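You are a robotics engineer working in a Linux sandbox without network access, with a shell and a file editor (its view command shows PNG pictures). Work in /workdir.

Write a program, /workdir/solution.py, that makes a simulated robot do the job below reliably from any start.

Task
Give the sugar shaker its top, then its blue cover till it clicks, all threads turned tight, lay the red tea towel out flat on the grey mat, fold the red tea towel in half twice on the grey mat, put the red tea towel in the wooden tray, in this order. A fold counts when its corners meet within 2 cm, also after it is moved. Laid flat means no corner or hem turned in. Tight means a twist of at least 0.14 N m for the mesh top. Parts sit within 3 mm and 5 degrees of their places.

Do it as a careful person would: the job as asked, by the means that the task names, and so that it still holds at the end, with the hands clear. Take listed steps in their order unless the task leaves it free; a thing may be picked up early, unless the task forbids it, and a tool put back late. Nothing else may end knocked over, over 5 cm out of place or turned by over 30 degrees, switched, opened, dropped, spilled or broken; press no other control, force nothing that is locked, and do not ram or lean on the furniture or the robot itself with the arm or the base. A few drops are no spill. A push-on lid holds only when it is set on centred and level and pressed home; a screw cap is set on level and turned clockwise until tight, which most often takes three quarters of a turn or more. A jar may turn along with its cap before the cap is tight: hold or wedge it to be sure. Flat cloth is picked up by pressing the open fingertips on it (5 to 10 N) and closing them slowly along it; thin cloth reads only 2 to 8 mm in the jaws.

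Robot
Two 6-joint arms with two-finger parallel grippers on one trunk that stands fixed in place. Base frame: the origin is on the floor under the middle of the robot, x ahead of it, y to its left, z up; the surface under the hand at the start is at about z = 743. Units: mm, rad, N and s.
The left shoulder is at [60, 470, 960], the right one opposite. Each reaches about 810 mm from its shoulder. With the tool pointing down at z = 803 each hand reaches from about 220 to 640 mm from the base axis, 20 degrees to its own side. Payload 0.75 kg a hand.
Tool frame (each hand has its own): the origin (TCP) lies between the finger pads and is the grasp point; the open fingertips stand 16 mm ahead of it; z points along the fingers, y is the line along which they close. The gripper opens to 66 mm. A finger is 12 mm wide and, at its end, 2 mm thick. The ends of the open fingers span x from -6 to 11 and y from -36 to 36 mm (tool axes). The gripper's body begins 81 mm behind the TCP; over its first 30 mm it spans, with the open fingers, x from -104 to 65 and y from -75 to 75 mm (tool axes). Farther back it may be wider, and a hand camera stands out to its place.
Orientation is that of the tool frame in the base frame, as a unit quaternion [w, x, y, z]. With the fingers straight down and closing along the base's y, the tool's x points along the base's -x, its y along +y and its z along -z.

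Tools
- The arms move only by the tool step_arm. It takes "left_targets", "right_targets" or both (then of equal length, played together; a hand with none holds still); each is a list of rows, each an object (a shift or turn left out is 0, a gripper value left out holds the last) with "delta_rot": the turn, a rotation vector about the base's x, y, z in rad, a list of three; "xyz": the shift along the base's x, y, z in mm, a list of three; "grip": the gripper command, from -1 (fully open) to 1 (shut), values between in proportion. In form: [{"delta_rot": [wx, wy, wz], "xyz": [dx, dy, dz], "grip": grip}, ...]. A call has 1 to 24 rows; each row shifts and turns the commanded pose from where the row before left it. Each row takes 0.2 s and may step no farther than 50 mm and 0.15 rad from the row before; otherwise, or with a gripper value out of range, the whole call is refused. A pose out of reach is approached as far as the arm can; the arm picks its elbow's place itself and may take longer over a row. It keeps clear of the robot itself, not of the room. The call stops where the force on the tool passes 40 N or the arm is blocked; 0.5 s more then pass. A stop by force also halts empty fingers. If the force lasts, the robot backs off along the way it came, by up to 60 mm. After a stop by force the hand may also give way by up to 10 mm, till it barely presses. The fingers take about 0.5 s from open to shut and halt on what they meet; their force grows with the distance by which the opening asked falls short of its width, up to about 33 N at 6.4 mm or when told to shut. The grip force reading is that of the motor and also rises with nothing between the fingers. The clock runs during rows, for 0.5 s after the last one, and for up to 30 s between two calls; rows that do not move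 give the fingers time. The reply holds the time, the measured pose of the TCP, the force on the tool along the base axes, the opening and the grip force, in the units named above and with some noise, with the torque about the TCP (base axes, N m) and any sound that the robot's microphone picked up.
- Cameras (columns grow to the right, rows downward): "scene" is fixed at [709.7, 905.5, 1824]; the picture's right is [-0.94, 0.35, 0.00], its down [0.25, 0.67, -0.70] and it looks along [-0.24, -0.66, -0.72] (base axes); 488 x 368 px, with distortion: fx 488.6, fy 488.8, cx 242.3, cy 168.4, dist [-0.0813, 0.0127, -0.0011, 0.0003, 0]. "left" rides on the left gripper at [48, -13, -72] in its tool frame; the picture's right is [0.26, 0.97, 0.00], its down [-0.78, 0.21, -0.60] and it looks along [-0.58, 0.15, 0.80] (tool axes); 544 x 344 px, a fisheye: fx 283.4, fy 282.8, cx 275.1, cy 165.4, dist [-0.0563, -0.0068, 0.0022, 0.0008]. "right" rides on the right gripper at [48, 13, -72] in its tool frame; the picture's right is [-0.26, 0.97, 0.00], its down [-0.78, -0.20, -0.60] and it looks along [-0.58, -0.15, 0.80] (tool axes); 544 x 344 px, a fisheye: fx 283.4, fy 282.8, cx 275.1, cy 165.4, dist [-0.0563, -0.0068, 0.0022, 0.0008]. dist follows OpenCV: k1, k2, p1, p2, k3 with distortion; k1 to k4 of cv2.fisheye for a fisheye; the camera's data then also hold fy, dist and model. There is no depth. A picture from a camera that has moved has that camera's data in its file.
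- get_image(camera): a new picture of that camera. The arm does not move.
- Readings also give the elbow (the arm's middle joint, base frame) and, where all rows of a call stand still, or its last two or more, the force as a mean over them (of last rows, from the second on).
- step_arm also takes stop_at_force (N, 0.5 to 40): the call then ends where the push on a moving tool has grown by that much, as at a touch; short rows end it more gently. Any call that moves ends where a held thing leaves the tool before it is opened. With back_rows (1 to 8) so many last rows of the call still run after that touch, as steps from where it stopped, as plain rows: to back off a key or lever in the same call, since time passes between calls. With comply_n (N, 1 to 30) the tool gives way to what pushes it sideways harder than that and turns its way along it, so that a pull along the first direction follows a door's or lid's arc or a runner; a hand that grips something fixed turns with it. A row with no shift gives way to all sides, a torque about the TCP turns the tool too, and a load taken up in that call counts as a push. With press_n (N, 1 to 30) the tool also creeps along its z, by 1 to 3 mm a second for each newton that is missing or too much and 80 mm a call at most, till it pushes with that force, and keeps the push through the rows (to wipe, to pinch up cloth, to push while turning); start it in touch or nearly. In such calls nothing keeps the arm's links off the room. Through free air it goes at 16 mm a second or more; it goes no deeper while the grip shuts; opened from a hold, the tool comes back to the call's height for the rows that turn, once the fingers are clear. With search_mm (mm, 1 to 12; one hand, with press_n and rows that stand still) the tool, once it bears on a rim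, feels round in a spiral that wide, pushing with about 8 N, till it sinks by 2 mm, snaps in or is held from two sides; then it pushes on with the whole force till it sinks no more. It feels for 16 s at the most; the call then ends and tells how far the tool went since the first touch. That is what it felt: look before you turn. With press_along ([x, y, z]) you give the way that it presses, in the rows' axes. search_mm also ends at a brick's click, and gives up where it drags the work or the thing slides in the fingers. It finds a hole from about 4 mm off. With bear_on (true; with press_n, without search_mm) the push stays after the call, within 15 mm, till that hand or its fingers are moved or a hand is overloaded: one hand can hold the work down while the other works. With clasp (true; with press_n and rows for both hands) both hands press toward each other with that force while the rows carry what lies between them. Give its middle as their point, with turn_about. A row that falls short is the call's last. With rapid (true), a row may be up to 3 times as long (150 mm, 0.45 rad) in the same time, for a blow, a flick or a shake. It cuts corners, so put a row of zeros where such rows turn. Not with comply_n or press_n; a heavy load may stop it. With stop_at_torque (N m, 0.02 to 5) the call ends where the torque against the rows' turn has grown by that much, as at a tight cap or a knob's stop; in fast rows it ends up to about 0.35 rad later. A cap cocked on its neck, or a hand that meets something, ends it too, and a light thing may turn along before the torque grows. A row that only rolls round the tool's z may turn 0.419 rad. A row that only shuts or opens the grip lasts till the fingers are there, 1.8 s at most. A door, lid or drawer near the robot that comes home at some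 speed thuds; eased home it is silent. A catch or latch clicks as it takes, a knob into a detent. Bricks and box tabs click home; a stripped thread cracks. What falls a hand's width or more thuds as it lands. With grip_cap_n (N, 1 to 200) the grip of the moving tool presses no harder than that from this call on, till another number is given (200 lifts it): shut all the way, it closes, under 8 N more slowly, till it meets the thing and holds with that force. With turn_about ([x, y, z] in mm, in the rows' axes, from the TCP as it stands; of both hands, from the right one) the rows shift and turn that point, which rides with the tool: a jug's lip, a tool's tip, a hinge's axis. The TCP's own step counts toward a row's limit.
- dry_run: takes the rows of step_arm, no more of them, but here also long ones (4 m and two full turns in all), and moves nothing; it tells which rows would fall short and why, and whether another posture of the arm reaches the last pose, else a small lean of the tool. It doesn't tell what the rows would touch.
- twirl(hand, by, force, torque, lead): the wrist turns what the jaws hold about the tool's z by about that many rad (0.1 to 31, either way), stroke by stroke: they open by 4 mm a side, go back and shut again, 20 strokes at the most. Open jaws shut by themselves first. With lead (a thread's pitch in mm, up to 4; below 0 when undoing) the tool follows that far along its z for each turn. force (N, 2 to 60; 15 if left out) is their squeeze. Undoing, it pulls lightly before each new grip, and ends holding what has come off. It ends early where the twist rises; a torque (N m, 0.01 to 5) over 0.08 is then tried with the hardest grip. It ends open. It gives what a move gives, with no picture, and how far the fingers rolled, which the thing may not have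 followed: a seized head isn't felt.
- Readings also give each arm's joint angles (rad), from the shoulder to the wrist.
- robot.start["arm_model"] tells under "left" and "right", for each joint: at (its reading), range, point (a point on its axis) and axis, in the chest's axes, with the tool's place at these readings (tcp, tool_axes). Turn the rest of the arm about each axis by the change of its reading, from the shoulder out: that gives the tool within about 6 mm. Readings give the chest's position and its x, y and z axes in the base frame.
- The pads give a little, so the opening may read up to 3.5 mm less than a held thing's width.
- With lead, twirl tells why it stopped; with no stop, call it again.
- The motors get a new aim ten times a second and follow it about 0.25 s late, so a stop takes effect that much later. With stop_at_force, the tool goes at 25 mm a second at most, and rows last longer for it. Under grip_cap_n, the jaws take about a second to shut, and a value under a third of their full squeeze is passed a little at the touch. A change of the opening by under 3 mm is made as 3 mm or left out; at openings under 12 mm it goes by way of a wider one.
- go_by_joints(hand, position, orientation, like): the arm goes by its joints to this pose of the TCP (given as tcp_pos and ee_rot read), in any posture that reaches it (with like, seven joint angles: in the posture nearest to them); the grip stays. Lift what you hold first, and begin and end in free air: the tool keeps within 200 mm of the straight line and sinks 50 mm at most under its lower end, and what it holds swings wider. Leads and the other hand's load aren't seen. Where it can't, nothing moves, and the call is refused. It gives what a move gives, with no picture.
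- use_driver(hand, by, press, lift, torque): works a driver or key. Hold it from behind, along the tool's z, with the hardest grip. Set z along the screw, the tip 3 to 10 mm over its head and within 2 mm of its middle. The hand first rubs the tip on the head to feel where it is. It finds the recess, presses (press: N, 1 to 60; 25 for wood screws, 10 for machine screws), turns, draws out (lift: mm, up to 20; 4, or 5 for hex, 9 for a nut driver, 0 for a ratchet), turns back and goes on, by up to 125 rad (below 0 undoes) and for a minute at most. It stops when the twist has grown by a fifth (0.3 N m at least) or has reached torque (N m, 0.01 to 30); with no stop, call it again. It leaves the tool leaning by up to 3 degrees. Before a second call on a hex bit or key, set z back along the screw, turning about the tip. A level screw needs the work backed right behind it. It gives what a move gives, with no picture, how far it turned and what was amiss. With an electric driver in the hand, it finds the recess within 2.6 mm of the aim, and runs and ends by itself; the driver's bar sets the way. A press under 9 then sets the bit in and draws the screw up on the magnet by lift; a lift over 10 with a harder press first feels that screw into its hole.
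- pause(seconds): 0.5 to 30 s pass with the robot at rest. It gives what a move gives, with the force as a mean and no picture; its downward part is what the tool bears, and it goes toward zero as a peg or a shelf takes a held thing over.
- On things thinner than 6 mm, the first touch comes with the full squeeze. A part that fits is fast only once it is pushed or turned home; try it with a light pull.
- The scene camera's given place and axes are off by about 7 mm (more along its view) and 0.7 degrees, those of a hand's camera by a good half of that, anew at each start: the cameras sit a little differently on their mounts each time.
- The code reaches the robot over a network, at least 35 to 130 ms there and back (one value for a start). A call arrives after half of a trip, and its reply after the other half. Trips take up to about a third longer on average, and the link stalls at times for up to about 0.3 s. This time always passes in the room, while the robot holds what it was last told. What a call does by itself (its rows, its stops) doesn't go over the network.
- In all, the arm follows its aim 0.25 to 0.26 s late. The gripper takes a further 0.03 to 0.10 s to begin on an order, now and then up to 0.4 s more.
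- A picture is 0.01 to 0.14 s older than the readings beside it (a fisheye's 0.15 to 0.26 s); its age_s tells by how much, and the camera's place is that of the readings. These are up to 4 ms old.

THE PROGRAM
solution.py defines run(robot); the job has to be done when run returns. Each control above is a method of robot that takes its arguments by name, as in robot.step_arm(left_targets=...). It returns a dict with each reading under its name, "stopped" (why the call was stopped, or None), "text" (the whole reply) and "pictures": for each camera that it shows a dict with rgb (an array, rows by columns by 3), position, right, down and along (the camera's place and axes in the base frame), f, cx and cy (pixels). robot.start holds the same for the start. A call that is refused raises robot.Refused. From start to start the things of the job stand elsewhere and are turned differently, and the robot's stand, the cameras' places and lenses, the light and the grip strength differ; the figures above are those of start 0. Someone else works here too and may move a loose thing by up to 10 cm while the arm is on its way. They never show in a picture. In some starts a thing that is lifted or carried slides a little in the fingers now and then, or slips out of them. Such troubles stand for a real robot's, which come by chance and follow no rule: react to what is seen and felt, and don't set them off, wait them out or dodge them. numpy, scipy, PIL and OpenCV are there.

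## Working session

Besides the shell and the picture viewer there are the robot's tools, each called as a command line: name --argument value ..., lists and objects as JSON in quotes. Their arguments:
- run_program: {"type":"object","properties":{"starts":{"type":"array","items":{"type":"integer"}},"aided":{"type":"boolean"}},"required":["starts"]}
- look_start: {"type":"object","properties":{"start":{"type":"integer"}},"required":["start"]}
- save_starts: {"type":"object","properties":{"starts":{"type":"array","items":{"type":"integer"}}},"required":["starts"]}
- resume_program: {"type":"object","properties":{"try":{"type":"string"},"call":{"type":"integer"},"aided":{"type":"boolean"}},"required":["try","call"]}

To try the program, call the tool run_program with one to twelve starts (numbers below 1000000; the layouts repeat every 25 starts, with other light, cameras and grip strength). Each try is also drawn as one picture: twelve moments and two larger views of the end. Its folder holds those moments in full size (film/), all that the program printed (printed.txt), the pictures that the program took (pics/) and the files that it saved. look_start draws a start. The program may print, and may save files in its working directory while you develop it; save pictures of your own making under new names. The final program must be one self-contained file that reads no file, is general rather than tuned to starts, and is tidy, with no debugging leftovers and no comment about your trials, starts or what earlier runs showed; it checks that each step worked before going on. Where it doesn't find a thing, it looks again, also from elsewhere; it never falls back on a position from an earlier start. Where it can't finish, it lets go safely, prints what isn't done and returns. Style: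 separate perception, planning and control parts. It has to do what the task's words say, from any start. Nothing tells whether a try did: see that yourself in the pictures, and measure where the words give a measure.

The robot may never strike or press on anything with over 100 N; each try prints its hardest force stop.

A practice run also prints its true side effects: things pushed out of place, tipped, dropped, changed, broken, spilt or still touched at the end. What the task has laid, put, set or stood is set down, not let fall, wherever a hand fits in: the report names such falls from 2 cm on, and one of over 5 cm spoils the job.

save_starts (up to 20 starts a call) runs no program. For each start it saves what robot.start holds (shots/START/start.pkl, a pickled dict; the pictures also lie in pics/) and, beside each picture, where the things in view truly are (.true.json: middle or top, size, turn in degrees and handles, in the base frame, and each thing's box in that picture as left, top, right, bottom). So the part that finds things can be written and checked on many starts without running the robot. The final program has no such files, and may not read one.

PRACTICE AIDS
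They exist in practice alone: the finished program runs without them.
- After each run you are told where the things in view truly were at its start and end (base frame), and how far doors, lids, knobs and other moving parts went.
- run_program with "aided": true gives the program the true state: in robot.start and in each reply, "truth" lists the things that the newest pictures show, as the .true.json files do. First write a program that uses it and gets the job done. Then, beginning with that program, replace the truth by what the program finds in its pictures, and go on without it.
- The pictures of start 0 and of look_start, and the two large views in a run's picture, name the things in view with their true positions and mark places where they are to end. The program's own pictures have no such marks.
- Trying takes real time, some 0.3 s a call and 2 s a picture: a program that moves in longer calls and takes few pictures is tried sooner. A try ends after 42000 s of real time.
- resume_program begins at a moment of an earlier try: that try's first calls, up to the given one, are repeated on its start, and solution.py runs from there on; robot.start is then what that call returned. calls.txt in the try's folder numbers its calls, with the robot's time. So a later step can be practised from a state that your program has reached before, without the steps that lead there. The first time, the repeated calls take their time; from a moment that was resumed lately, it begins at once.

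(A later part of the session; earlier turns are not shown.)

```bash
cd /workdir; wc -l src/*.py dev/x7.py dev/hooks.py dev/harness.py; cat src/70_spread.py
```

```text
   159 src/00_head.py
   298 src/10_camera.py
   156 src/20_cloth_vision.py
   135 src/30_part_vision.py
   235 src/50_control.py
   103 src/60_setup.py
   386 src/65_shaker.py
    75 src/68_cloth.py
   294 src/70_spread.py
   128 src/74_fold.py
    28 dev/x7.py
    43 dev/hooks.py
    89 dev/harness.py
  2129 total

# ======================================================================================
# Planning: spreading the towel
# ======================================================================================

HANG_POINT = np.array([390.0, 0.0, 1310.0])
FIRST_DROP = 330.0
LONGEST_DROP = 475.0
CATCH_INSET = 20.0
CORNER_OPENING = 44.0
BEFORE_TABLE = -205.0
MAT_MARGIN = 12.0

# A hold on a corner: the angle from the tool's azimuth to the corner's bisector, how far inside the long and the short
# hem it is, and whether the cloth is pinched up into a ridge.
Hold = collections.namedtuple("Hold", "angle inset ridged")
CAUGHT = Hold(0.0, np.array([13.0, 20.0]), False)


def side_by_side(x, y, z, span, lean):
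    return {hand: facing(hand, [x, y + SIDE[hand] * span / 2, z], lean) for hand in HANDS}


def hanging(hand, inward, roll, place=HANG_POINT, lean=1.4):
    """A hand that holds the towel up, rolled so that a corner caught from below hangs out of it unbent."""
    return tip_pose(place, tool_pose(np.zeros(3), -SIDE[hand] * inward, lean, -SIDE[hand] * roll))


def half_hanging(hand, roll):
    return hanging(hand, 0.8, roll / 2, HANG_POINT + [0, SIDE[hand] * 100, -130], 0.9)


def catch_lowest_corner(rig, holder, roll, drop):
    """Takes the hanging towel's lowest corner edge-on with the free hand; gives its distance from the grip."""
    catcher = other(holder)

    def turns(share):
        return np.radians(10 + 85 * share), np.radians(80 + 40 * share)

    def towel_frame(share):
        return frame(HANG_POINT, turn(-SIDE[holder] * turns(share)[0] * UP))

    def holder_pose(share):
        return hanging(holder, turns(share)[0], roll * (2 + share) / 3)

    def catching(share, tip, setback):
        pose = facing(catcher, carry(towel_frame(share), tip) + CATCH_INSET * UP, 1.3, turns(share)[1])
        return shifted(pose, -setback * unit(at_height(pose[:3, 2], 0)))

    def watching(share, tip, swing, distance):
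        pose = facing(catcher, np.zeros(3), 0.95, turns(share)[1] + swing)
        eye = carry(towel_frame(share), tip) + 50 * UP - distance * unit(at_height(pose[:3, 2], 0))
        return shifted(pose, eye - carry(pose, rig.calibration.seats[catcher][:3, 3]))

    def sightings(tip, stations, distance):
        """Looks from stations (share of the turn, swing round the tip); gives the tip and the sheet's heading."""
        eyes, guesses, widths = [], [], []
        for share, swing in stations:
            for further in (0.0, 50.0):
                aim = at_height(np.clip(tip, -70, 70), np.clip(tip[2] - further, -LONGEST_DROP - 15, -200))
                carry_cloth(rig, {holder: holder_pose(share), catcher: watching(share, aim, swing, distance + further)},
                            [holder], rest=6)
                camera, to_towel = rig.look(catcher, hide_arms=False), inverse(towel_frame(share))
                found = lowest_tip(camera, at_height(carry(towel_frame(share), aim), HANG_POINT[2]))
                if found is not None:
                    eyes.append(carry(to_towel, camera.position))
                    guesses.append(carry(to_towel, found[0]))
                    widths.append(found[1] / length(found[0] - camera.position))
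                    tip = meeting_point(eyes, guesses)
                    break
        if len(eyes) < 2 or length(tip[:2]) > 200 or not 150 < -tip[2] < LONGEST_DROP + 50:
            raise Failure("the hanging towel's lowest corner was not seen")
        return tip, sheet_heading([heading(tip - eye) for eye in eyes], np.array(widths) * length(tip - np.array(eyes)))

    rig.hold_still([catcher], [OPEN])
    tip, sheet = sightings(-drop * UP, [(share, 0.0) for share in (0.9, 0.5, 0.1)], 270.0)
    share = min(np.linspace(0, 1, 21), key=lambda share: abs(np.sin(SIDE[holder] * sum(turns(share)) - sheet)))
    swing = 0.38 if share < 0.42 else -0.38
    for _ in range(3):
        carry_cloth(rig, {holder: holder_pose(share), catcher: watching(share, tip, swing, 250.0)}, [holder], rest=4)
        tip = sightings(tip, [(share, swing), (share, 0.0)], 230.0)[0]
        rig.move({catcher: catching(share, tip, 110.0)})
        rig.settle({catcher: [catching(share, tip, 70.0), catching(share, tip, -18.0)]}, tolerance=4.0, speed=120.0)
        rig.hold_still([catcher], [SHUT])
        if holds_cloth(rig.arms[catcher]):
            rig.arms[catcher].hold = CAUGHT
            return length(tip)
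        rig.hold_still([catcher], [OPEN])
        rig.move({catcher: catching(share, tip, 110.0)})
    raise Failure("the hanging towel's lowest corner was missed")


def bring_level(rig, holder, roll, span):
    """Brings both hands, each with its corner, to the same height."""
    catcher, level = other(holder), side_by_side(HANG_POINT[0], 0.0, 1100.0, 0.75 * span, 0.3)
    carry_cloth(rig, through({holder: half_hanging(holder, roll), catcher: blend(rig.arms[catcher].pose, level[catcher], 0.5)},
                             level), HANDS)


def hand_over(rig, holder, roll):
    """Leaves the towel to the other hand, which hangs it up."""
    taker, aside = other(holder), facing(holder, [HANG_POINT[0], SIDE[holder] * 300, 1080], 0.6)
    rig.hold_still([holder], [OPEN])
    carry_cloth(rig, {holder: aside}, [taker])
    carry_cloth(rig, {taker: [half_hanging(taker, roll), hanging(taker, 1.5, roll)]}, [taker])


def holding_corner(arm, tip, inward, lean=0.0):
    """The pose in which a held corner points along a level direction into the towel."""
    return arm.leaned(tip, tool_pose(np.zeros(3), heading(inward) - arm.hold.angle, lean))


def pinch_corners(rig, end, corners):
    """Pinches corners of the far (end 1) or near (-1) long hem along that hem, while the inner fingers stay put."""
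    poses, shifts = {}, {}
    for hand, corner in corners.items():
        hem, side = (level_direction(heading(corner.inward) + sign * end * SIDE[hand] * np.pi / 4) for sign in (1, -1))
        poses[hand] = pinch_pose(rig.arms[hand], corner.tip + (9 * side + (5 + CORNER_OPENING / 2) * hem)[:2], heading(hem))
        shifts[hand] = CORNER_OPENING / 2 * hem
    pinch(rig, poses, CORNER_OPENING, shifts=shifts)
    for hand, corner in corners.items():
        azimuth = heading(poses[hand][:3, 1]) - np.pi / 2
        rig.arms[hand].hold = Hold(heading(corner.inward) - azimuth, np.array([11.0, CORNER_OPENING + 5]), True)


def take_corner(rig, hand, corner):
    """Pinches a corner of the far hem after a close look at it."""
    for tries_left in (2, 1, 0):
        corner = ClothMap(look_down(rig, {hand: corner.tip + 30 * corner.inward}, 200.0)).corner(corner.tip, corner.inward)
        try:
            return pinch_corners(rig, 1, {hand: corner})
        except Failure:
            if not tries_left:
                raise
            let_go(rig, [hand], CORNER_OPENING)


def lift_heap(rig, place):
    """Picks the towel up by its middle and hangs it from one hand; gives that hand."""
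    hand = nearest_hand(rig, place)
    arm = rig.arms[hand]
    retire(rig, [other(hand)])
    heap = ClothMap([look_down(rig, {hand: place}, 320.0, swing, ahead)[0] for swing, ahead in ((-0.4, 0.1), (0.4, 0.4))],
                    MAT_Z + 10)
    if heap.area < 5000:
        raise Failure("the towel is not where it was seen")
    pinch(rig, {hand: pinch_inside(heap, arm, 44.0)}, 44.0)
    carry_cloth(rig, {hand: [lifted(rig, [hand], 130.0)[hand],
                             facing(hand, at_height((arm.tip + HANG_POINT) / 2, 1150.0), 1.0, 1.2),
                             hanging(hand, 1.5, 0.0)]}, [hand])
    return hand


def lay_diagonal(rig, span):
    """Draws the towel by its taut diagonal onto the mat, so that both free corners show; the hands keep hold."""
    x, y = rig.calibration.mat[0] - MAT_SIZE[0] / 2 + MAT_MARGIN, max(rig.calibration.mat[1], 0.0)

    def station(x, height):
        return {hand: holding_corner(arm, [x, y + SIDE[hand] * (span - 4) / 2, MAT_Z + height], [0, -SIDE[hand]])
                for hand, arm in rig.arms.items()}

    carry_cloth(rig, through(station(450.0, 320.0), station(600.0, 275.0)), HANDS, rest=2)
    carry_cloth(rig, through(station(570.0, 235.0), station(x + 60, 40.0), station(x, 14.0)), HANDS, speed=140.0, rest=2)


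def flaps(camera, grips):
    """Of a towel doubled between two grips: the free end of each hand's long hem, and how surely its flap is on top."""
    long, short = TOWEL_SIZE[::-1] ** 2 / length(TOWEL_SIZE)
    ends, scores = {}, dict.fromkeys(HANDS, 0.0)
    for hand in HANDS:
        along = unit(grips[other(hand)] - grips[hand])
        across = SIDE[hand] * np.array([-along[1], along[0]])
        held = grips[hand] - CATCH_INSET * along
        try:
            ends[hand] = ClothMap([camera]).corner(held + long * along + 0.92 * np.sqrt(long * short) * across,
                                                   -across - 0.2 * along, 90.0)
        except Failure:
            continue
        hem = ends[hand].tip - held
        scores[hand] = stripes_along(camera, held + 0.28 * hem, held + 0.68 * hem, -SIDE[hand] * unit([-hem[1], hem[0]]))
    return ends, scores


def take_upper_flap(rig, favoured):
    """Moves one hand from the laid diagonal to the free corner on top; gives the other hand and whether it worked."""
    grips = {hand: arm.tip[:2] for hand, arm in rig.arms.items()}
    scores = flaps(rig.look("scene"), grips)[1]
    keeper = max(HANDS, key=lambda hand: scores[hand] + 0.1 * (hand == favoured))
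    free = other(keeper)
    let_go(rig, [free], 44.0)
    ends, scores = flaps(look_down(rig, {free: (grips[free] + grips[keeper]) / 2 + [110.0, 0.0]}, 300.0)[0], grips)
    if keeper not in ends or scores[keeper] < scores[free]:
        return keeper, False
    take_corner(rig, free, ends[keeper])
    return keeper, True


def take_long_hem(rig, holder):
    """Changes hands at the hanging towel's lowest corner till a diagonal is held, and from it gets a long hem."""
    roll, drop, favoured = 0.0, FIRST_DROP, None
    for count in range(6):
        span = catch_lowest_corner(rig, holder, roll, drop)
        bring_level(rig, holder, roll, span)
        holder = other(holder)
        if count and span > TOWEL_SIZE[1] + 30:
            lay_diagonal(rig, min(span, LONGEST_DROP) - CATCH_INSET)
            holder, taken = take_upper_flap(rig, favoured)
            if taken:
                return
            favoured = other(holder)
            carry_cloth(rig, lifted(rig, [holder], 200.0), [holder])
        roll, drop = 3.0, LONGEST_DROP
        hand_over(rig, other(holder), roll)
    raise Failure("no long hem of the towel was caught")


def towel_place(rig):
    """The frame of the spread towel's middle: on the mat, as near to the robot's middle as its margin lets it."""
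    slack, mat = (MAT_SIZE - TOWEL_SIZE) / 2 - MAT_MARGIN, mat_frame(rig.calibration.mat)
    return mat @ frame([-slack[0], np.clip(-mat[1, 3], -slack[1], slack[1]), 0.0])


def lay_by_hem(rig, end):
    """Hangs the towel up by the held hem and draws it out flat: by the far hem over the table's edge, or by the near one."""
    place, finish = towel_place(rig), end * TOWEL_SIZE[0] / 2

    def station(x, height):
        return {hand: holding_corner(arm, carry(place, [x - end * arm.hold.inset[0],
                                                        SIDE[hand] * (TOWEL_SIZE[1] / 2 - arm.hold.inset[1]), height]),
                                     [-end, -SIDE[hand]], HANG_LEAN() * (end > 0) * arm.hold.ridged * min(1, height / 150))
                for hand, arm in rig.arms.items()}

    carry_cloth(rig, through(lifted(rig, HANDS, 70.0), station(-20.0, 230.0), station(-20.0, 310.0)), HANDS)
    if end > 0:
        route = [(BEFORE_TABLE + 12, 300.0), (BEFORE_TABLE + 12, 70.0), (BEFORE_TABLE + 120, 50.0)]
    else:
        route = [(140.0, 290.0), (120.0, 255.0)]
    carry_cloth(rig, through(*[station(*point) for point in route + [(finish - 30 * end, 35.0), (finish, 12.0)]]), HANDS,
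                speed=140.0)
    rig.settle(station(finish, 4.0), tolerance=3.0, speed=60.0)
    slide_fingers(rig, {hand: arm.hold.ridged * SIDE[hand] * CORNER_OPENING / 2 * place[:3, 1] for hand, arm in rig.arms.items()},
                  4.0, CORNER_OPENING + 4, 2.0, 8)
    rig.move(lifted(rig, HANDS, 80.0), speed=120.0)


def find_towel(rig):
    """Where the towel lies, roughly: by the scene camera, or else by the hands' cameras."""
    retire(rig, HANDS)
    for y in (None, 420.0, 200.0):
        cameras = ([rig.look("scene")] if y is None else
                   look_down(rig, {hand: np.array([470.0, SIDE[hand] * y]) for hand in HANDS}, 380.0))
        try:
            cloth = ClothMap(cameras, MAT_Z + 15)
        except Failure:
            continue
        if cloth.area > 8000:
            return cloth.centre
    raise Failure("the red towel was not found")


def survey(rig, place, *stations):
    """Maps the towel from above; each station gives a point of the place's frame for each hand that looks."""
    rise(rig, list(stations[0]), 860.0)
    return ClothMap([camera for station in stations for camera in
                     look_down(rig, {hand: carry(place, [*point, 0.0]) for hand, point in station.items()}, 230.0)])


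def on_mat(rig, corners):
    tips = np.array([at_height(corner.tip, MAT_Z) for corner in corners.values()])
    return np.all(np.abs(carry(inverse(mat_frame(rig.calibration.mat)), tips)[:, :2]) < MAT_SIZE / 2 + 3)


def sound_hems(corners):
    """The ends at which the long hem lies at full length between two sharp corners."""
    return [end for end, size in zip((1, -1), side_lengths(corners)[1])
            if abs(size - TOWEL_SIZE[1]) < 14 and all(corners[end, hand].bluntness < 9.5 for hand in HANDS)]


def spread_towel(rig):
    """Lays the towel out flat on the mat; gives its corners."""
    take_long_hem(rig, lift_heap(rig, find_towel(rig)))
    end = 1
    for tries_left in (3, 2, 1, 0):
        lay_by_hem(rig, end)
        cloth = survey(rig, towel_place(rig), *({hand: (x, SIDE[hand] * 185) for hand in HANDS} for x in (115, -115)))
        corners = cloth.corners()
        ends = sound_hems(corners)
        if (len(ends) == 2 and cloth.area > 0.95 * TOWEL_SIZE.prod() and on_mat(rig, corners)
                and np.all(np.abs(side_lengths(corners)[0] - TOWEL_SIZE[0]) < 12)):
            return corners
        if not tries_left or not ends:
            raise Failure("the towel did not come to lie flat")
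        end = -end if -end in ends else end
        pinch_corners(rig, end, {hand: corners[end, hand] for hand in HANDS})
```

```bash
cd /workdir; cat src/00_head.py src/68_cloth.py src/74_fold.py
```

```text
"""Assemble the sugar shaker, then spread, fold and put away the red tea towel."""
import collections
import copy
import itertools

import cv2
import numpy as np
from scipy.optimize import least_squares
from scipy.spatial.transform import Rotation

HANDS = ("left", "right")
SIDE = {"left": 1.0, "right": -1.0}
AHEAD, LEFT, UP = np.eye(3)

# Sizes of the things and heights of the surfaces, in mm.
TABLE_Z = 740.0
MAT_Z = 743.0
MAT_SIZE = np.array([350.0, 480.0])
TABLE_AREA = (220.0, 860.0, -720.0, 700.0)
TOWEL_SIZE = np.array([280.0, 410.0])
TRAY_SIZE = np.array([280.0, 220.0])
TRAY_FLOOR_Z = 745.0
TRAY_RIM_Z = 765.0

# The hand, in the tool's frame: the point between the fingertips, one finger from its inner face outward,
# and balls (centre and radius) that enclose the whole.
TIP = np.array([3.0, 0.0, 15.0])
FINGER_HULL = np.array([[-3, -1, 15], [10, -1, 15], [10, 3, 15], [-3, 3, 15], [-10, -1, -60], [22, -1, -55],
                        [24, 14, -25], [28, 26, -45], [30, 29, -70], [-10, -1, -80]], float)
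HAND_BALLS = np.array([[0, 25, -5, 28], [0, -25, -5, 28], [0, 35, -45, 38], [0, -35, -45, 38], [0, 45, -95, 48],
                       [0, -45, -95, 48], [-75, 0, -105, 52], [50, 0, -85, 42], [0, 0, -150, 60]], float)


class Failure(Exception):
    """A step could not be finished."""


# ======================================================================================
# Geometry
# ======================================================================================

def turn(vector):
    return cv2.Rodrigues(np.asarray(vector, float))[0]


def turn_vector(matrix):
    return Rotation.from_matrix(matrix).as_rotvec()


def unit(vector):
    vector = np.asarray(vector, float)
    return vector / np.maximum(np.linalg.norm(vector, axis=-1, keepdims=True), 1e-9)


def length(vector):
    return np.linalg.norm(vector, axis=-1)


def heading(vector):
    return float(np.arctan2(vector[1], vector[0]))


def level_direction(angle):
    return np.array([np.cos(angle), np.sin(angle), 0.0])


def wrap(angle):
    return (angle + np.pi) % (2 * np.pi) - np.pi


def at_height(point, z):
    return np.array([point[0], point[1], z], float)


def frame(position, axes=np.eye(3)):
    pose = np.eye(4)
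    pose[:3, :3] = axes
    pose[:3, 3] = position
    return pose


def inverse(pose):
    return frame(-pose[:3, :3].T @ pose[:3, 3], pose[:3, :3].T)


def carry(pose, points):
    return np.asarray(points, float) @ pose[:3, :3].T + pose[:3, 3]


def shifted(pose, shift):
    return frame(pose[:3, 3] + shift, pose[:3, :3])


def blend(start, end, share):
    axes = turn(share * turn_vector(end[:3, :3] @ start[:3, :3].T)) @ start[:3, :3]
    return frame(start[:3, 3] + share * (end[:3, 3] - start[:3, 3]), axes)


def pose_gap(start, end):
    """Distance and angle between two poses."""
    return length(end[:3, 3] - start[:3, 3]), length(turn_vector(end[:3, :3] @ start[:3, :3].T))


def tool_pose(position, azimuth, lean=0.0, roll=0.0):
    """The fingers point down, lean toward the azimuth and close across it."""
    axes = turn(azimuth * UP) @ turn([0, -lean, 0]) @ np.diag([-1.0, 1.0, -1.0]) @ turn(roll * UP)
    return frame(position, axes)


def tip_pose(tip, axes):
    """The pose with these axes that puts the fingertips at a point."""
    return frame(np.asarray(tip, float) - axes[:3, :3] @ TIP, axes[:3, :3])


def other(hand):
    return HANDS[1 - HANDS.index(hand)]


class Chain:
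    """Kinematics of one arm."""

    JOINTS = [0, 1, 3, 4, 5, 6]
    STRAIGHTEST_ELBOW = 0.45

    def __init__(self, model, chest):
        self.home = np.array(model["at"])[self.JOINTS]
        self.points = np.array(model["point"])[self.JOINTS] + chest
        self.axes = unit(np.array(model["axis"])[self.JOINTS])
        self.limits = np.array(model["range"])[self.JOINTS].T
        self.limits[0, 2] = self.STRAIGHTEST_ELBOW
        tool_axes = Rotation.from_matrix(np.array(model["tool_axes"]).T).as_matrix()
        self.tool = frame(np.array(model["tcp"]) + chest, tool_axes)
        self.shoulder = self.points[1]

    def links(self, joints):
        """The tool's pose and, for each joint, its axis and a point on it."""
        pose, axes, points = np.eye(4), [], []
        for axis, point, angle in zip(self.axes, self.points, joints - self.home):
            axes.append(pose[:3, :3] @ axis)
            points.append(carry(pose, point))
            rotation = turn(axis * angle)
            pose = pose @ frame(point - rotation @ point, rotation)
        return pose @ self.tool, np.array(axes), np.array(points)

    def pose(self, joints):
        return self.links(joints)[0]

    def solve(self, goal, joints):
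        """Joint angles near the given ones that reach the goal, and the miss in mm."""
        for _ in range(40):
            pose, axes, points = self.links(joints)
            error = np.r_[goal[:3, 3] - pose[:3, 3], 200 * turn_vector(goal[:3, :3] @ pose[:3, :3].T)]
            if length(error) < 0.05:
                break
            jacobian = np.hstack([np.cross(axes, pose[:3, 3] - points), 200 * axes])
            step = np.linalg.solve(jacobian @ jacobian.T + 25 * np.eye(6), jacobian @ error)
            joints = np.clip(joints + step * min(1.0, 0.4 / np.abs(step).max()), *self.limits)
        return joints, length(error)


# ======================================================================================
# Planning: handling cloth
# ======================================================================================

PINCH_FORCE = 7.0
THINNEST_GRIP = 0.8
DOWN = [0.0, 0.0, -1.0]


def holds_cloth(arm):
    return THINNEST_GRIP < arm.opening < 25.0


def through(*stations):
    return {hand: [station[hand] for station in stations] for hand in stations[0]}


def pinch_pose(arm, point, closing):
    """Both fingertips on the table round a point, closing along a heading; None if out of reach."""
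    azimuth = min(closing + np.pi / 2, closing - np.pi / 2, key=lambda angle: abs(wrap(angle - arm.bearing(point))))
    for lean in np.arange(0.0, 0.85, 0.05):
        pose = tip_pose(at_height(point, MAT_Z + 2), tool_pose(np.zeros(3), azimuth, lean))
        if arm.reaches(pose) and arm.reaches(shifted(pose, 50 * UP)):
            return pose
    return None


def pinch_inside(cloth, arm, opening):
    """The pinch nearest to the middle of the towel that has both fingertips well on the cloth."""
    closing = arm.bearing(cloth.centre) + np.pi / 2
    offsets = np.mgrid[-90:91:3.0, -90:91:3.0].reshape(2, -1).T
    pads = np.array(list(itertools.product((-opening / 2, 0, opening / 2), (-4, 4))))
    depth = cloth.depth(cloth.centre + offsets[:, None] + pads @ turn(closing * UP)[:2, :2].T).min(1)
    return pinch_pose(arm, cloth.centre + offsets[np.argmin(length(offsets) + 5 * np.clip(12 - depth, 0, None))], closing)


def slide_fingers(rig, shifts, start, end, force, count=10):
    """Changes the opening slowly while the fingertips press down and each hand makes its shift."""
    openings = np.linspace(start, end, count + 1)[1:]
    rig.send({hand: [{"xyz": (shift / count + 0.001 * UP).tolist(), "grip": grip_for(opening)} for opening in openings]
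              + [{"xyz": [0.0, 0.0, 0.0]}] * 2 for hand, shift in shifts.items()}, press_n=force, press_along=DOWN)


def pinch(rig, poses, opening, force=PINCH_FORCE, shifts=None):
    """Presses the open fingertips on the cloth and closes them slowly along it."""
    hands = list(poses)
    if any(pose is None for pose in poses.values()):
        raise Failure("the towel lies out of reach")
    rig.move({hand: shifted(pose, 50 * UP) for hand, pose in poses.items()}, grip=grip_for(opening))
    rig.settle({hand: shifted(pose, 15 * UP) for hand, pose in poses.items()}, tolerance=2.5, speed=120.0)
    rig.move(poses, speed=60.0)
    rig.hold_still(hands, [None] * 3, press_n=force, press_along=DOWN)
    slide_fingers(rig, shifts or dict.fromkeys(hands, np.zeros(3)), opening, 0.0, force)
    rig.hold_still(hands, [grip_for(max(rig.arms[hand].opening for hand in hands) + 4), SHUT, None])
    if not all(holds_cloth(rig.arms[hand]) for hand in hands):
        raise Failure("the fingers closed without the towel")


def carry_cloth(rig, goals, holding, speed=170.0, **options):
    """A move that fails if one of the holding hands loses the towel."""
    reply = rig.move(goals, speed=speed, **options)
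    if not all(holds_cloth(rig.arms[hand]) for hand in holding):
        raise Failure("the towel slipped out of the fingers")
    if reply["stopped"]:
        rig.move({hand: goal[-1] if isinstance(goal, list) else goal for hand, goal in goals.items()}, speed=speed)


def lifted(rig, hands, height):
    return {hand: rig.arms[hand].leaned(rig.arms[hand].tip + height * UP, rig.arms[hand].pose) for hand in hands}


def let_go(rig, hands, opening):
    rig.hold_still(hands, [grip_for(opening)])
    rig.move(lifted(rig, hands, 80.0), speed=120.0)


# ======================================================================================
# Planning: folding the towel and putting it away
# ======================================================================================

STRIP_WIDTH = 136.0
PACKET_LENGTH = 200.0


def fold_lengthwise(rig, corners):
    """Lifts the flat towel by the middles of its short hems and lays it down doubled; gives the strip's corners."""
    place, poses = towel_place(rig), {}
    for hand, arm in rig.arms.items():
        far, near = corners[1, hand].tip, corners[-1, hand].tip
        along = heading(far - near)
        poses[hand] = pinch_pose(arm, (far + near) / 2 + 13 * level_direction(along - SIDE[hand] * np.pi / 2)[:2], along)
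    pinch(rig, poses, 46.0)
    span = length(rig.arms["left"].tip - rig.arms["right"].tip)

    def station(x, height, tilt=0.0):
        return {hand: arm.leaned(carry(place, [x, SIDE[hand] * span / 2, height]),
                                 place @ frame(np.zeros(3), turn(-tilt * LEFT)) @ facing(hand, np.zeros(3), 0.0))
                for hand, arm in rig.arms.items()}

    carry_cloth(rig, through(lifted(rig, HANDS, 58.0), station(25.0, 160.0), station(65.0, 160.0)), HANDS, speed=120.0, rest=3)
    carry_cloth(rig, through(station(80.0, 120.0), station(20.0, 90.0), station(-30.0, 50.0, 0.2), station(-80.0, 18.0, 0.4)),
                HANDS, speed=100.0)
    rig.settle(station(-100.0, 8.0, 0.4), speed=80.0, tolerance=3.0)
    rig.hold_still(HANDS, [grip_for(14.0)])
    rig.move({hand: shifted(arm.pose, 70 * UP - 25 * AHEAD) for hand, arm in rig.arms.items()}, speed=80.0)
    corners = survey(rig, place, {hand: (-40, SIDE[hand] * 185) for hand in HANDS}).corners()
    short, long = side_lengths(corners)
    if np.any(np.abs(short - STRIP_WIDTH) > 14) or np.any(np.abs(long - TOWEL_SIZE[1]) > 18):
        raise Failure("the first fold did not come out square")
    return corners


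def lower_finger_at(point, axes, opening):
    """The pose with these axes that puts the tip of the lower finger at a point."""
    return frame(point - axes[:3, :3] @ (TIP - [0.0, np.copysign(opening / 2, axes[2, 1]), 0.0]), axes[:3, :3])


def take_strip_middle(rig, arm, corners):
    """Raises a ridge of both layers beside the strip's fold, then takes that ridge by its middle."""
    hand = arm.hand
    fold, hems = ((corners[end, "left"].tip + corners[end, "right"].tip) / 2 for end in (-1, 1))
    along = heading(sum(corners[end, "left"].tip - corners[end, "right"].tip for end in (-1, 1)))
    middle, across = (fold + hems) / 2, level_direction(along - np.pi / 2)[:2]
    pinch(rig, {hand: pinch_pose(arm, middle - (length(hems - fold) / 2 - 26) * across, along)}, 62.0, 8.0)
    axes, floor = arm.pose, arm.tip[2]
    rig.move(lifted(rig, [hand], 18.0), speed=60.0, rest=2)
    rig.hold_still([hand], [grip_for(46.0)])
    rig.settle({hand: [arm.leaned(at_height(middle, floor + height), axes) for height in (18.0, 5.0)]}, speed=60.0)
    rig.hold_still([hand], [SHUT, None])


def packet_place(rig):
    return mat_frame(rig.calibration.mat) @ frame([(TOWEL_SIZE[0] - MAT_SIZE[0]) / 2 + MAT_MARGIN, -130.0, 0.0])


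def fold_across(rig, corners):
    """Lifts the strip by its middle and draws it doubled over the table's edge onto the mat; gives the packet's corners."""
    hand, place = "right", packet_place(rig)
    arm = rig.arms[hand]
    retire(rig, [other(hand)])
    take_strip_middle(rig, arm, corners)
    carry_cloth(rig, lifted(rig, [hand], 215.0), [hand], speed=120.0, rest=2)

    def station(x, height, tilt=0.0):
        return {hand: arm.leaned(carry(place, [x, 0.0, height]),
                                 place @ frame(np.zeros(3), turn(tilt * LEFT)) @ facing(hand, np.zeros(3), 0.0))}

    carry_cloth(rig, through(station(BEFORE_TABLE, 220.0), station(BEFORE_TABLE, 90.0), station(-70.0, 60.0, 0.3),
                             station(20.0, 50.0, 0.4), station(60.0, 25.0, 0.5)), [hand], speed=130.0)
    rig.settle(station(70.0, 10.0, 0.5), speed=80.0, tolerance=4.0)
    opened = lower_finger_at(carry(arm.pose, TIP - [0.0, np.copysign(arm.opening / 2, arm.pose[2, 1]), 0.0]), arm.pose, 24.0)
    rig.move({hand: opened}, grip=grip_for(24.0), speed=40.0, rest=2)
    rig.move({hand: [arm.leaned(arm.tip + shift, opened) for shift in (30 * AHEAD + 5 * UP, 20 * AHEAD + 80 * UP)]}, speed=80.0)
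    return packet_corners(rig, place @ frame([-20.0, 0.0, 0.0]))


def packet_corners(rig, place):
    """The corners of the twice folded towel, which has to lie square."""
    corners = survey(rig, place, {"right": (60, 0)}, {"right": (-70, 0)}).corners()
    long, short = side_lengths(corners)
    if np.any(np.abs(short - STRIP_WIDTH) > 25) or np.any(np.abs(long - PACKET_LENGTH) > 25):
        raise Failure("the folded towel does not lie square")
    return corners


def find_tray(rig):
    """The tray's frame, from close by."""
    hand = "right"
    tray = spot_tray([rig.look("scene")], 5.0)
    targets = [] if tray is None else [tray[:3, 3]]
    for target in targets + [np.array([x, -450.0, TABLE_Z]) for x in (420.0, 600.0)]:
        for _ in range(3):
            tray = spot_tray([look_down(rig, {hand: target}, 330.0, swing, ahead)[0]
                              for swing, ahead in ((-0.4, 0.1), (0.4, 0.4))], 3.0)
            if tray is None:
                break
            if length((tray[:3, 3] - target)[:2]) < 45:
                return tray
            target = tray[:3, 3]
    raise Failure("the wooden tray was not found")


def put_in_tray(rig, corners):
    """Takes the packet by the middle of its last fold and draws it over the tray's near rim."""
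    hand = "right"
    arm, tray = rig.arms[hand], find_tray(rig)
    left, right = corners[1, "left"].tip, corners[1, "right"].tip
    along = heading(left - right)
    pinch(rig, {hand: pinch_pose(arm, (left + right) / 2 + PACKET_INSET() * level_direction(along + np.pi / 2)[:2], along)}, 56.0, 8.0)

    def station(x, height):
        return {hand: arm.leaned(carry(tray, [x, 0.0, height]), tray @ tool_pose(np.zeros(3), 0.0))}

    finish = PACKET_LENGTH / 2 - PACKET_INSET()
    rim = -TRAY_SIZE[0] / 2
    carry_cloth(rig, {hand: [arm.leaned(arm.tip + shift, arm.pose) for shift in (50 * UP, 230 * UP - 90 * AHEAD)]}, [hand], speed=120.0)
    carry_cloth(rig, through(station(rim - 30, 230.0), station(rim - 30, 150.0), station(rim + 80, 90.0),
                             station(finish - 20, 50.0), station(finish, 20.0)), [hand], speed=130.0)
    rig.settle(station(finish, 6.0), tolerance=3.0, speed=60.0)
    slide_fingers(rig, {hand: np.zeros(3)}, 6.0, 56.0, 2.0, 6)
    rig.move(lifted(rig, [hand], 80.0), speed=120.0)
    return packet_corners(rig, tray)
```

```bash
cd /workdir; cat src/50_control.py
```

```text
# ======================================================================================
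# Control
# ======================================================================================

OPEN, SHUT = -1.0, 1.0
FULL_OPENING = 66.0
ROW_TIME = 0.2
PRESS_LEAD = 10.0


def grip_for(opening):
    return float(np.clip(1 - 2 * opening / FULL_OPENING, OPEN, SHUT))


def read_pose(reply, hand):
    w, x, y, z = reply[hand + "_ee_rot"]
    return frame(reply[hand + "_tcp_pos"], Rotation.from_quat([x, y, z, w]).as_matrix())


class Arm:
    """One arm: its true pose, and commands that make up for its joints' friction and sag."""

    def __init__(self, hand, calibration):
        self.hand, self.calibration, self.chain = hand, calibration, calibration.chains[hand]
        self.lead = np.zeros(6)
        self.joints = None
        self.hold = None

    def read(self, reply):
        self.joints = np.array(reply[self.hand + "_joint angles"])[Chain.JOINTS]
        self.reading = read_pose(reply, self.hand)
        self.opening = reply[self.hand + "_grip_width"]
        self.force = np.array(reply[self.hand + "_wrist_force"])
        self.moment = np.array(reply[self.hand + "_moment"])

    @property
    def pose(self):
        return self.calibration.correction(self.hand, self.joints) @ self.reading

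    @property
    def position(self):
        return self.pose[:3, 3]

    @property
    def tip(self):
        return carry(self.pose, TIP)

    def balls(self):
        """Centres and radii of balls that together enclose the arm."""
        joints = self.chain.links(self.joints + self.calibration.offsets[self.hand])[2]
        links = np.vstack([np.linspace(joints[1], joints[2], 7), np.linspace(joints[2], joints[4], 7)])
        return (np.vstack([links, carry(self.pose, HAND_BALLS[:, :3])]),
                np.r_[np.full(7, 65.0), np.full(7, 50.0), HAND_BALLS[:, 3]])

    def bearing(self, point):
        """The direction from this arm's shoulder to a point."""
        return heading(np.asarray(point)[:2] - self.chain.shoulder[:2])

    def distance(self, point):
        return length(np.asarray(point)[:2] - self.chain.shoulder[:2])

    def joints_for(self, goal):
        """Joint angles for a pose in the usual posture, and the miss in mm."""
        waist = self.chain.home[0] + self.chain.axes[0, 2] * wrap(self.bearing(goal[:3, 3])
                                                                  - self.bearing(self.chain.points[4]))
        return self.chain.solve(goal, np.array([waist, 0.4, 1.5, 0.0, 1.1, 0.0]))

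    def reaches(self, goal):
        joints, miss = self.joints_for(goal)
        return miss < 0.5 and joints[1] < 1.14 and joints[2] > 0.6 and abs(joints[5]) < 2.9

    def leaned(self, tip, axes):
        """The pose with the fingertips at a point, leaned outward from these axes as far as the reach asks."""
        hinge = np.cross(level_direction(self.bearing(tip)), UP)
        for lean in np.arange(0.0, 1.7, 0.05):
            pose = tip_pose(tip, turn(hinge * lean) @ axes[:3, :3])
            if self.reaches(pose):
                return pose
        raise Failure(f"a place is out of the {self.hand} arm's reach")

    def friction_and_sag(self, joints):
        radius = self.distance(self.chain.links(joints)[2][4])
        return (np.array([0.0025, 0.008 + 2.3e-5 * radius, 0.007, 0.0015, 0.003, 0.002]),
                np.array([0.0, 0.004 - 3.7e-5 * radius, -0.005, 0.0, 0.0, 0.0]))

    def rebase(self, push):
        """Notes that the robot has set its commanded pose this far beyond the measured one."""
        command = self.chain.solve(shifted(self.chain.pose(self.joints), push), self.joints)[0]
        self.lead = command - self.joints - self.friction_and_sag(self.joints)[1]

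    def rows(self, poses):
        """The shifts and turns, one for each pose, that take the tool through these true poses."""
        offsets = self.calibration.offsets[self.hand]
        joints, lead = self.joints, self.lead
        aim = self.chain.pose(joints + lead + self.friction_and_sag(joints)[1])
        steps = []
        for pose in poses:
            wanted = self.chain.solve(pose, joints + offsets)[0] - offsets
            friction, sag = self.friction_and_sag(wanted)
            lead = np.clip(lead + (wanted - joints) * np.maximum(friction / 0.002, 1.0), -friction, friction)
            command = self.chain.pose(wanted + lead + sag)
            steps.append(np.r_[command[:3, 3] - aim[:3, 3], turn_vector(command[:3, :3] @ aim[:3, :3].T)])
            joints, aim = wanted, command
        self.plan = (self.joints, joints, lead)
        return np.array(steps)

    def review(self):
        """Updates the joints' lead after the planned rows have run."""
        before, wanted, lead = self.plan
        friction = self.friction_and_sag(wanted)[0]
        moved = self.joints - before
        sliding = (np.abs(moved) > 0.004) & (moved * lead > 0)
        self.lead = np.where(sliding, np.sign(lead) * friction,
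                             np.clip(lead + wanted - self.joints, -friction, friction))


class Rig:
    """Both arms and the cameras, in true base coordinates."""

    def __init__(self, robot):
        self.robot, start = robot, robot.start
        chest = np.array(start["chest position"])
        chains = {hand: Chain(start["arm_model"][hand], chest) for hand in HANDS}
        seats = {hand: inverse(read_pose(start, hand)) @ Camera(start["pictures"][hand]).pose for hand in HANDS}
        self.calibration = Calibration(chains, seats)
        self.arms = {hand: Arm(hand, self.calibration) for hand in HANDS}
        self.steady = True
        self.sounds = []
        self.note(start)

    def note(self, reply):
        self.reply = reply
        self.sounds += [line for line in reply.get("text", "").splitlines() if line.startswith("heard")]
        for arm in self.arms.values():
            arm.read(reply)
        return reply

    def pause(self, seconds=0.5):
        self.steady = True
        return self.note(self.robot.pause(seconds=seconds))

    def shot(self, name):
        """An uncorrected picture with the joint angles that go with it."""
        if not self.steady:
            self.pause()
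        camera = Camera(self.robot.get_image(camera=name)["pictures"][name])
        if name == "scene":
            return name, camera, None
        camera.mask_fingers(camera.pose @ inverse(self.calibration.seat(name)), self.arms[name].opening)
        return name, camera, self.arms[name].joints

    def look(self, name, hide_arms=True):
        camera = self.calibration.corrected(*self.shot(name))
        for hand in HANDS:
            if hide_arms and hand != name:
                camera.mask_balls(*self.arms[hand].balls())
        return camera

    def send(self, rows, **options):
        """Plays rows (lists of dicts by hand) in as many calls as needed; ends at a stop."""
        count = len(next(iter(rows.values())))
        self.steady = False
        for first in range(0, count, 24):
            targets = {hand + "_targets": part[first:first + 24] for hand, part in rows.items()}
            reply = self.note(self.robot.step_arm(**targets, **options))
            if reply["stopped"]:
                break
        for arm in (self.arms[hand] for hand in rows):
            if reply["stopped"]:
                arm.rebase(np.zeros(3))
            elif "press_n" in options:
                arm.rebase(PRESS_LEAD * unit(options.get("press_along", arm.reading[:3, 2])))
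        return reply

    def move(self, goals, speed=200.0, grip=None, rest=0, **options):
        """Moves hands in straight lines to a pose each, or through equally long lists of poses."""
        routes = {hand: [self.arms[hand].pose] + (goal if isinstance(goal, list) else [goal])
                  for hand, goal in goals.items()}
        poses = {hand: [] for hand in routes}
        for leg in range(1, len(next(iter(routes.values())))):
            gaps = np.array([pose_gap(route[leg - 1], route[leg]) for route in routes.values()]).max(0)
            count = max(1, int(np.ceil(max(gaps[0] / (speed * ROW_TIME), gaps[1] / min(0.13, speed / 600)) - 0.1)))
            for hand, route in routes.items():
                poses[hand] += [blend(route[leg - 1], route[leg], (k + 1) / count) for k in range(count)]
        steps = {hand: self.arms[hand].rows(part) for hand, part in poses.items()}
        sizes = np.max([np.maximum(length(part[:, :3]) / 49.0, length(part[:, 3:]) / 0.147)
                        for part in steps.values()], axis=0)
        rows = {hand: [] for hand in steps}
        for hand, part in steps.items():
            for step, pieces in zip(part, np.maximum(np.ceil(sizes), 1).astype(int)):
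                rows[hand] += [{"xyz": (step[:3] / pieces).tolist(), "delta_rot": (step[3:] / pieces).tolist()}] * pieces
            rows[hand] += [{"xyz": [0.0, 0.0, 0.0]}] * rest
            if grip is not None:
                rows[hand] = [dict(row, grip=grip) for row in rows[hand]]
        reply = self.send(rows, **options)
        for hand in routes:
            if not reply["stopped"] and "press_n" not in options:
                self.arms[hand].review()
        self.steady = rest >= 2 and not reply["stopped"]
        return reply

    def settle(self, goals, tolerance=1.5, speed=200.0, grip=None):
        """Moves hands to poses and corrects what is left of the way; gives the largest miss in mm."""
        for attempt in range(4):
            self.move(goals, speed=speed if attempt == 0 else 50.0, grip=grip, rest=2)
            gaps = {hand: pose_gap(self.arms[hand].pose, goal[-1] if isinstance(goal, list) else goal)
                    for hand, goal in goals.items()}
            misses = {hand: max(gap[0], 100 * gap[1]) for hand, gap in gaps.items()}
            goals = {hand: goal[-1] if isinstance(goal, list) else goal
                     for hand, goal in goals.items() if misses[hand] > tolerance}
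            if not goals:
                break
        return max(misses.values())

    def roll(self, hand, angle, step=0.4, **options):
        """Turns a tool about its own axis; positive is clockwise as the hand sees it."""
        count = max(1, int(np.ceil(abs(angle) / step)))
        row = {"delta_rot": (self.arms[hand].reading[:3, 2] * angle / count).tolist()}
        return self.send({hand: [row] * count}, **options)

    def untangle(self, hand, pose):
        """Takes an arm in free air to a pose by its joints, which restores the usual posture."""
        arm = self.arms[hand]
        x, y, z, w = Rotation.from_matrix(pose[:3, :3]).as_quat()
        like = np.insert(arm.joints_for(pose)[0], 2, 0.0)
        self.note(self.robot.go_by_joints(hand=hand, position=pose[:3, 3].tolist(), orientation=[w, x, y, z],
                                          like=like.tolist()))
        self.steady = False
        arm.rebase(np.zeros(3))

    def hold_still(self, hands, grips, **options):
        """Rows without a shift, one for each grip value (None keeps the grip)."""
        rows = [{"xyz": [0.0, 0.0, 0.0]} if grip is None else {"grip": grip} for grip in grips]
        return self.send({hand: rows for hand in hands}, **options)
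```

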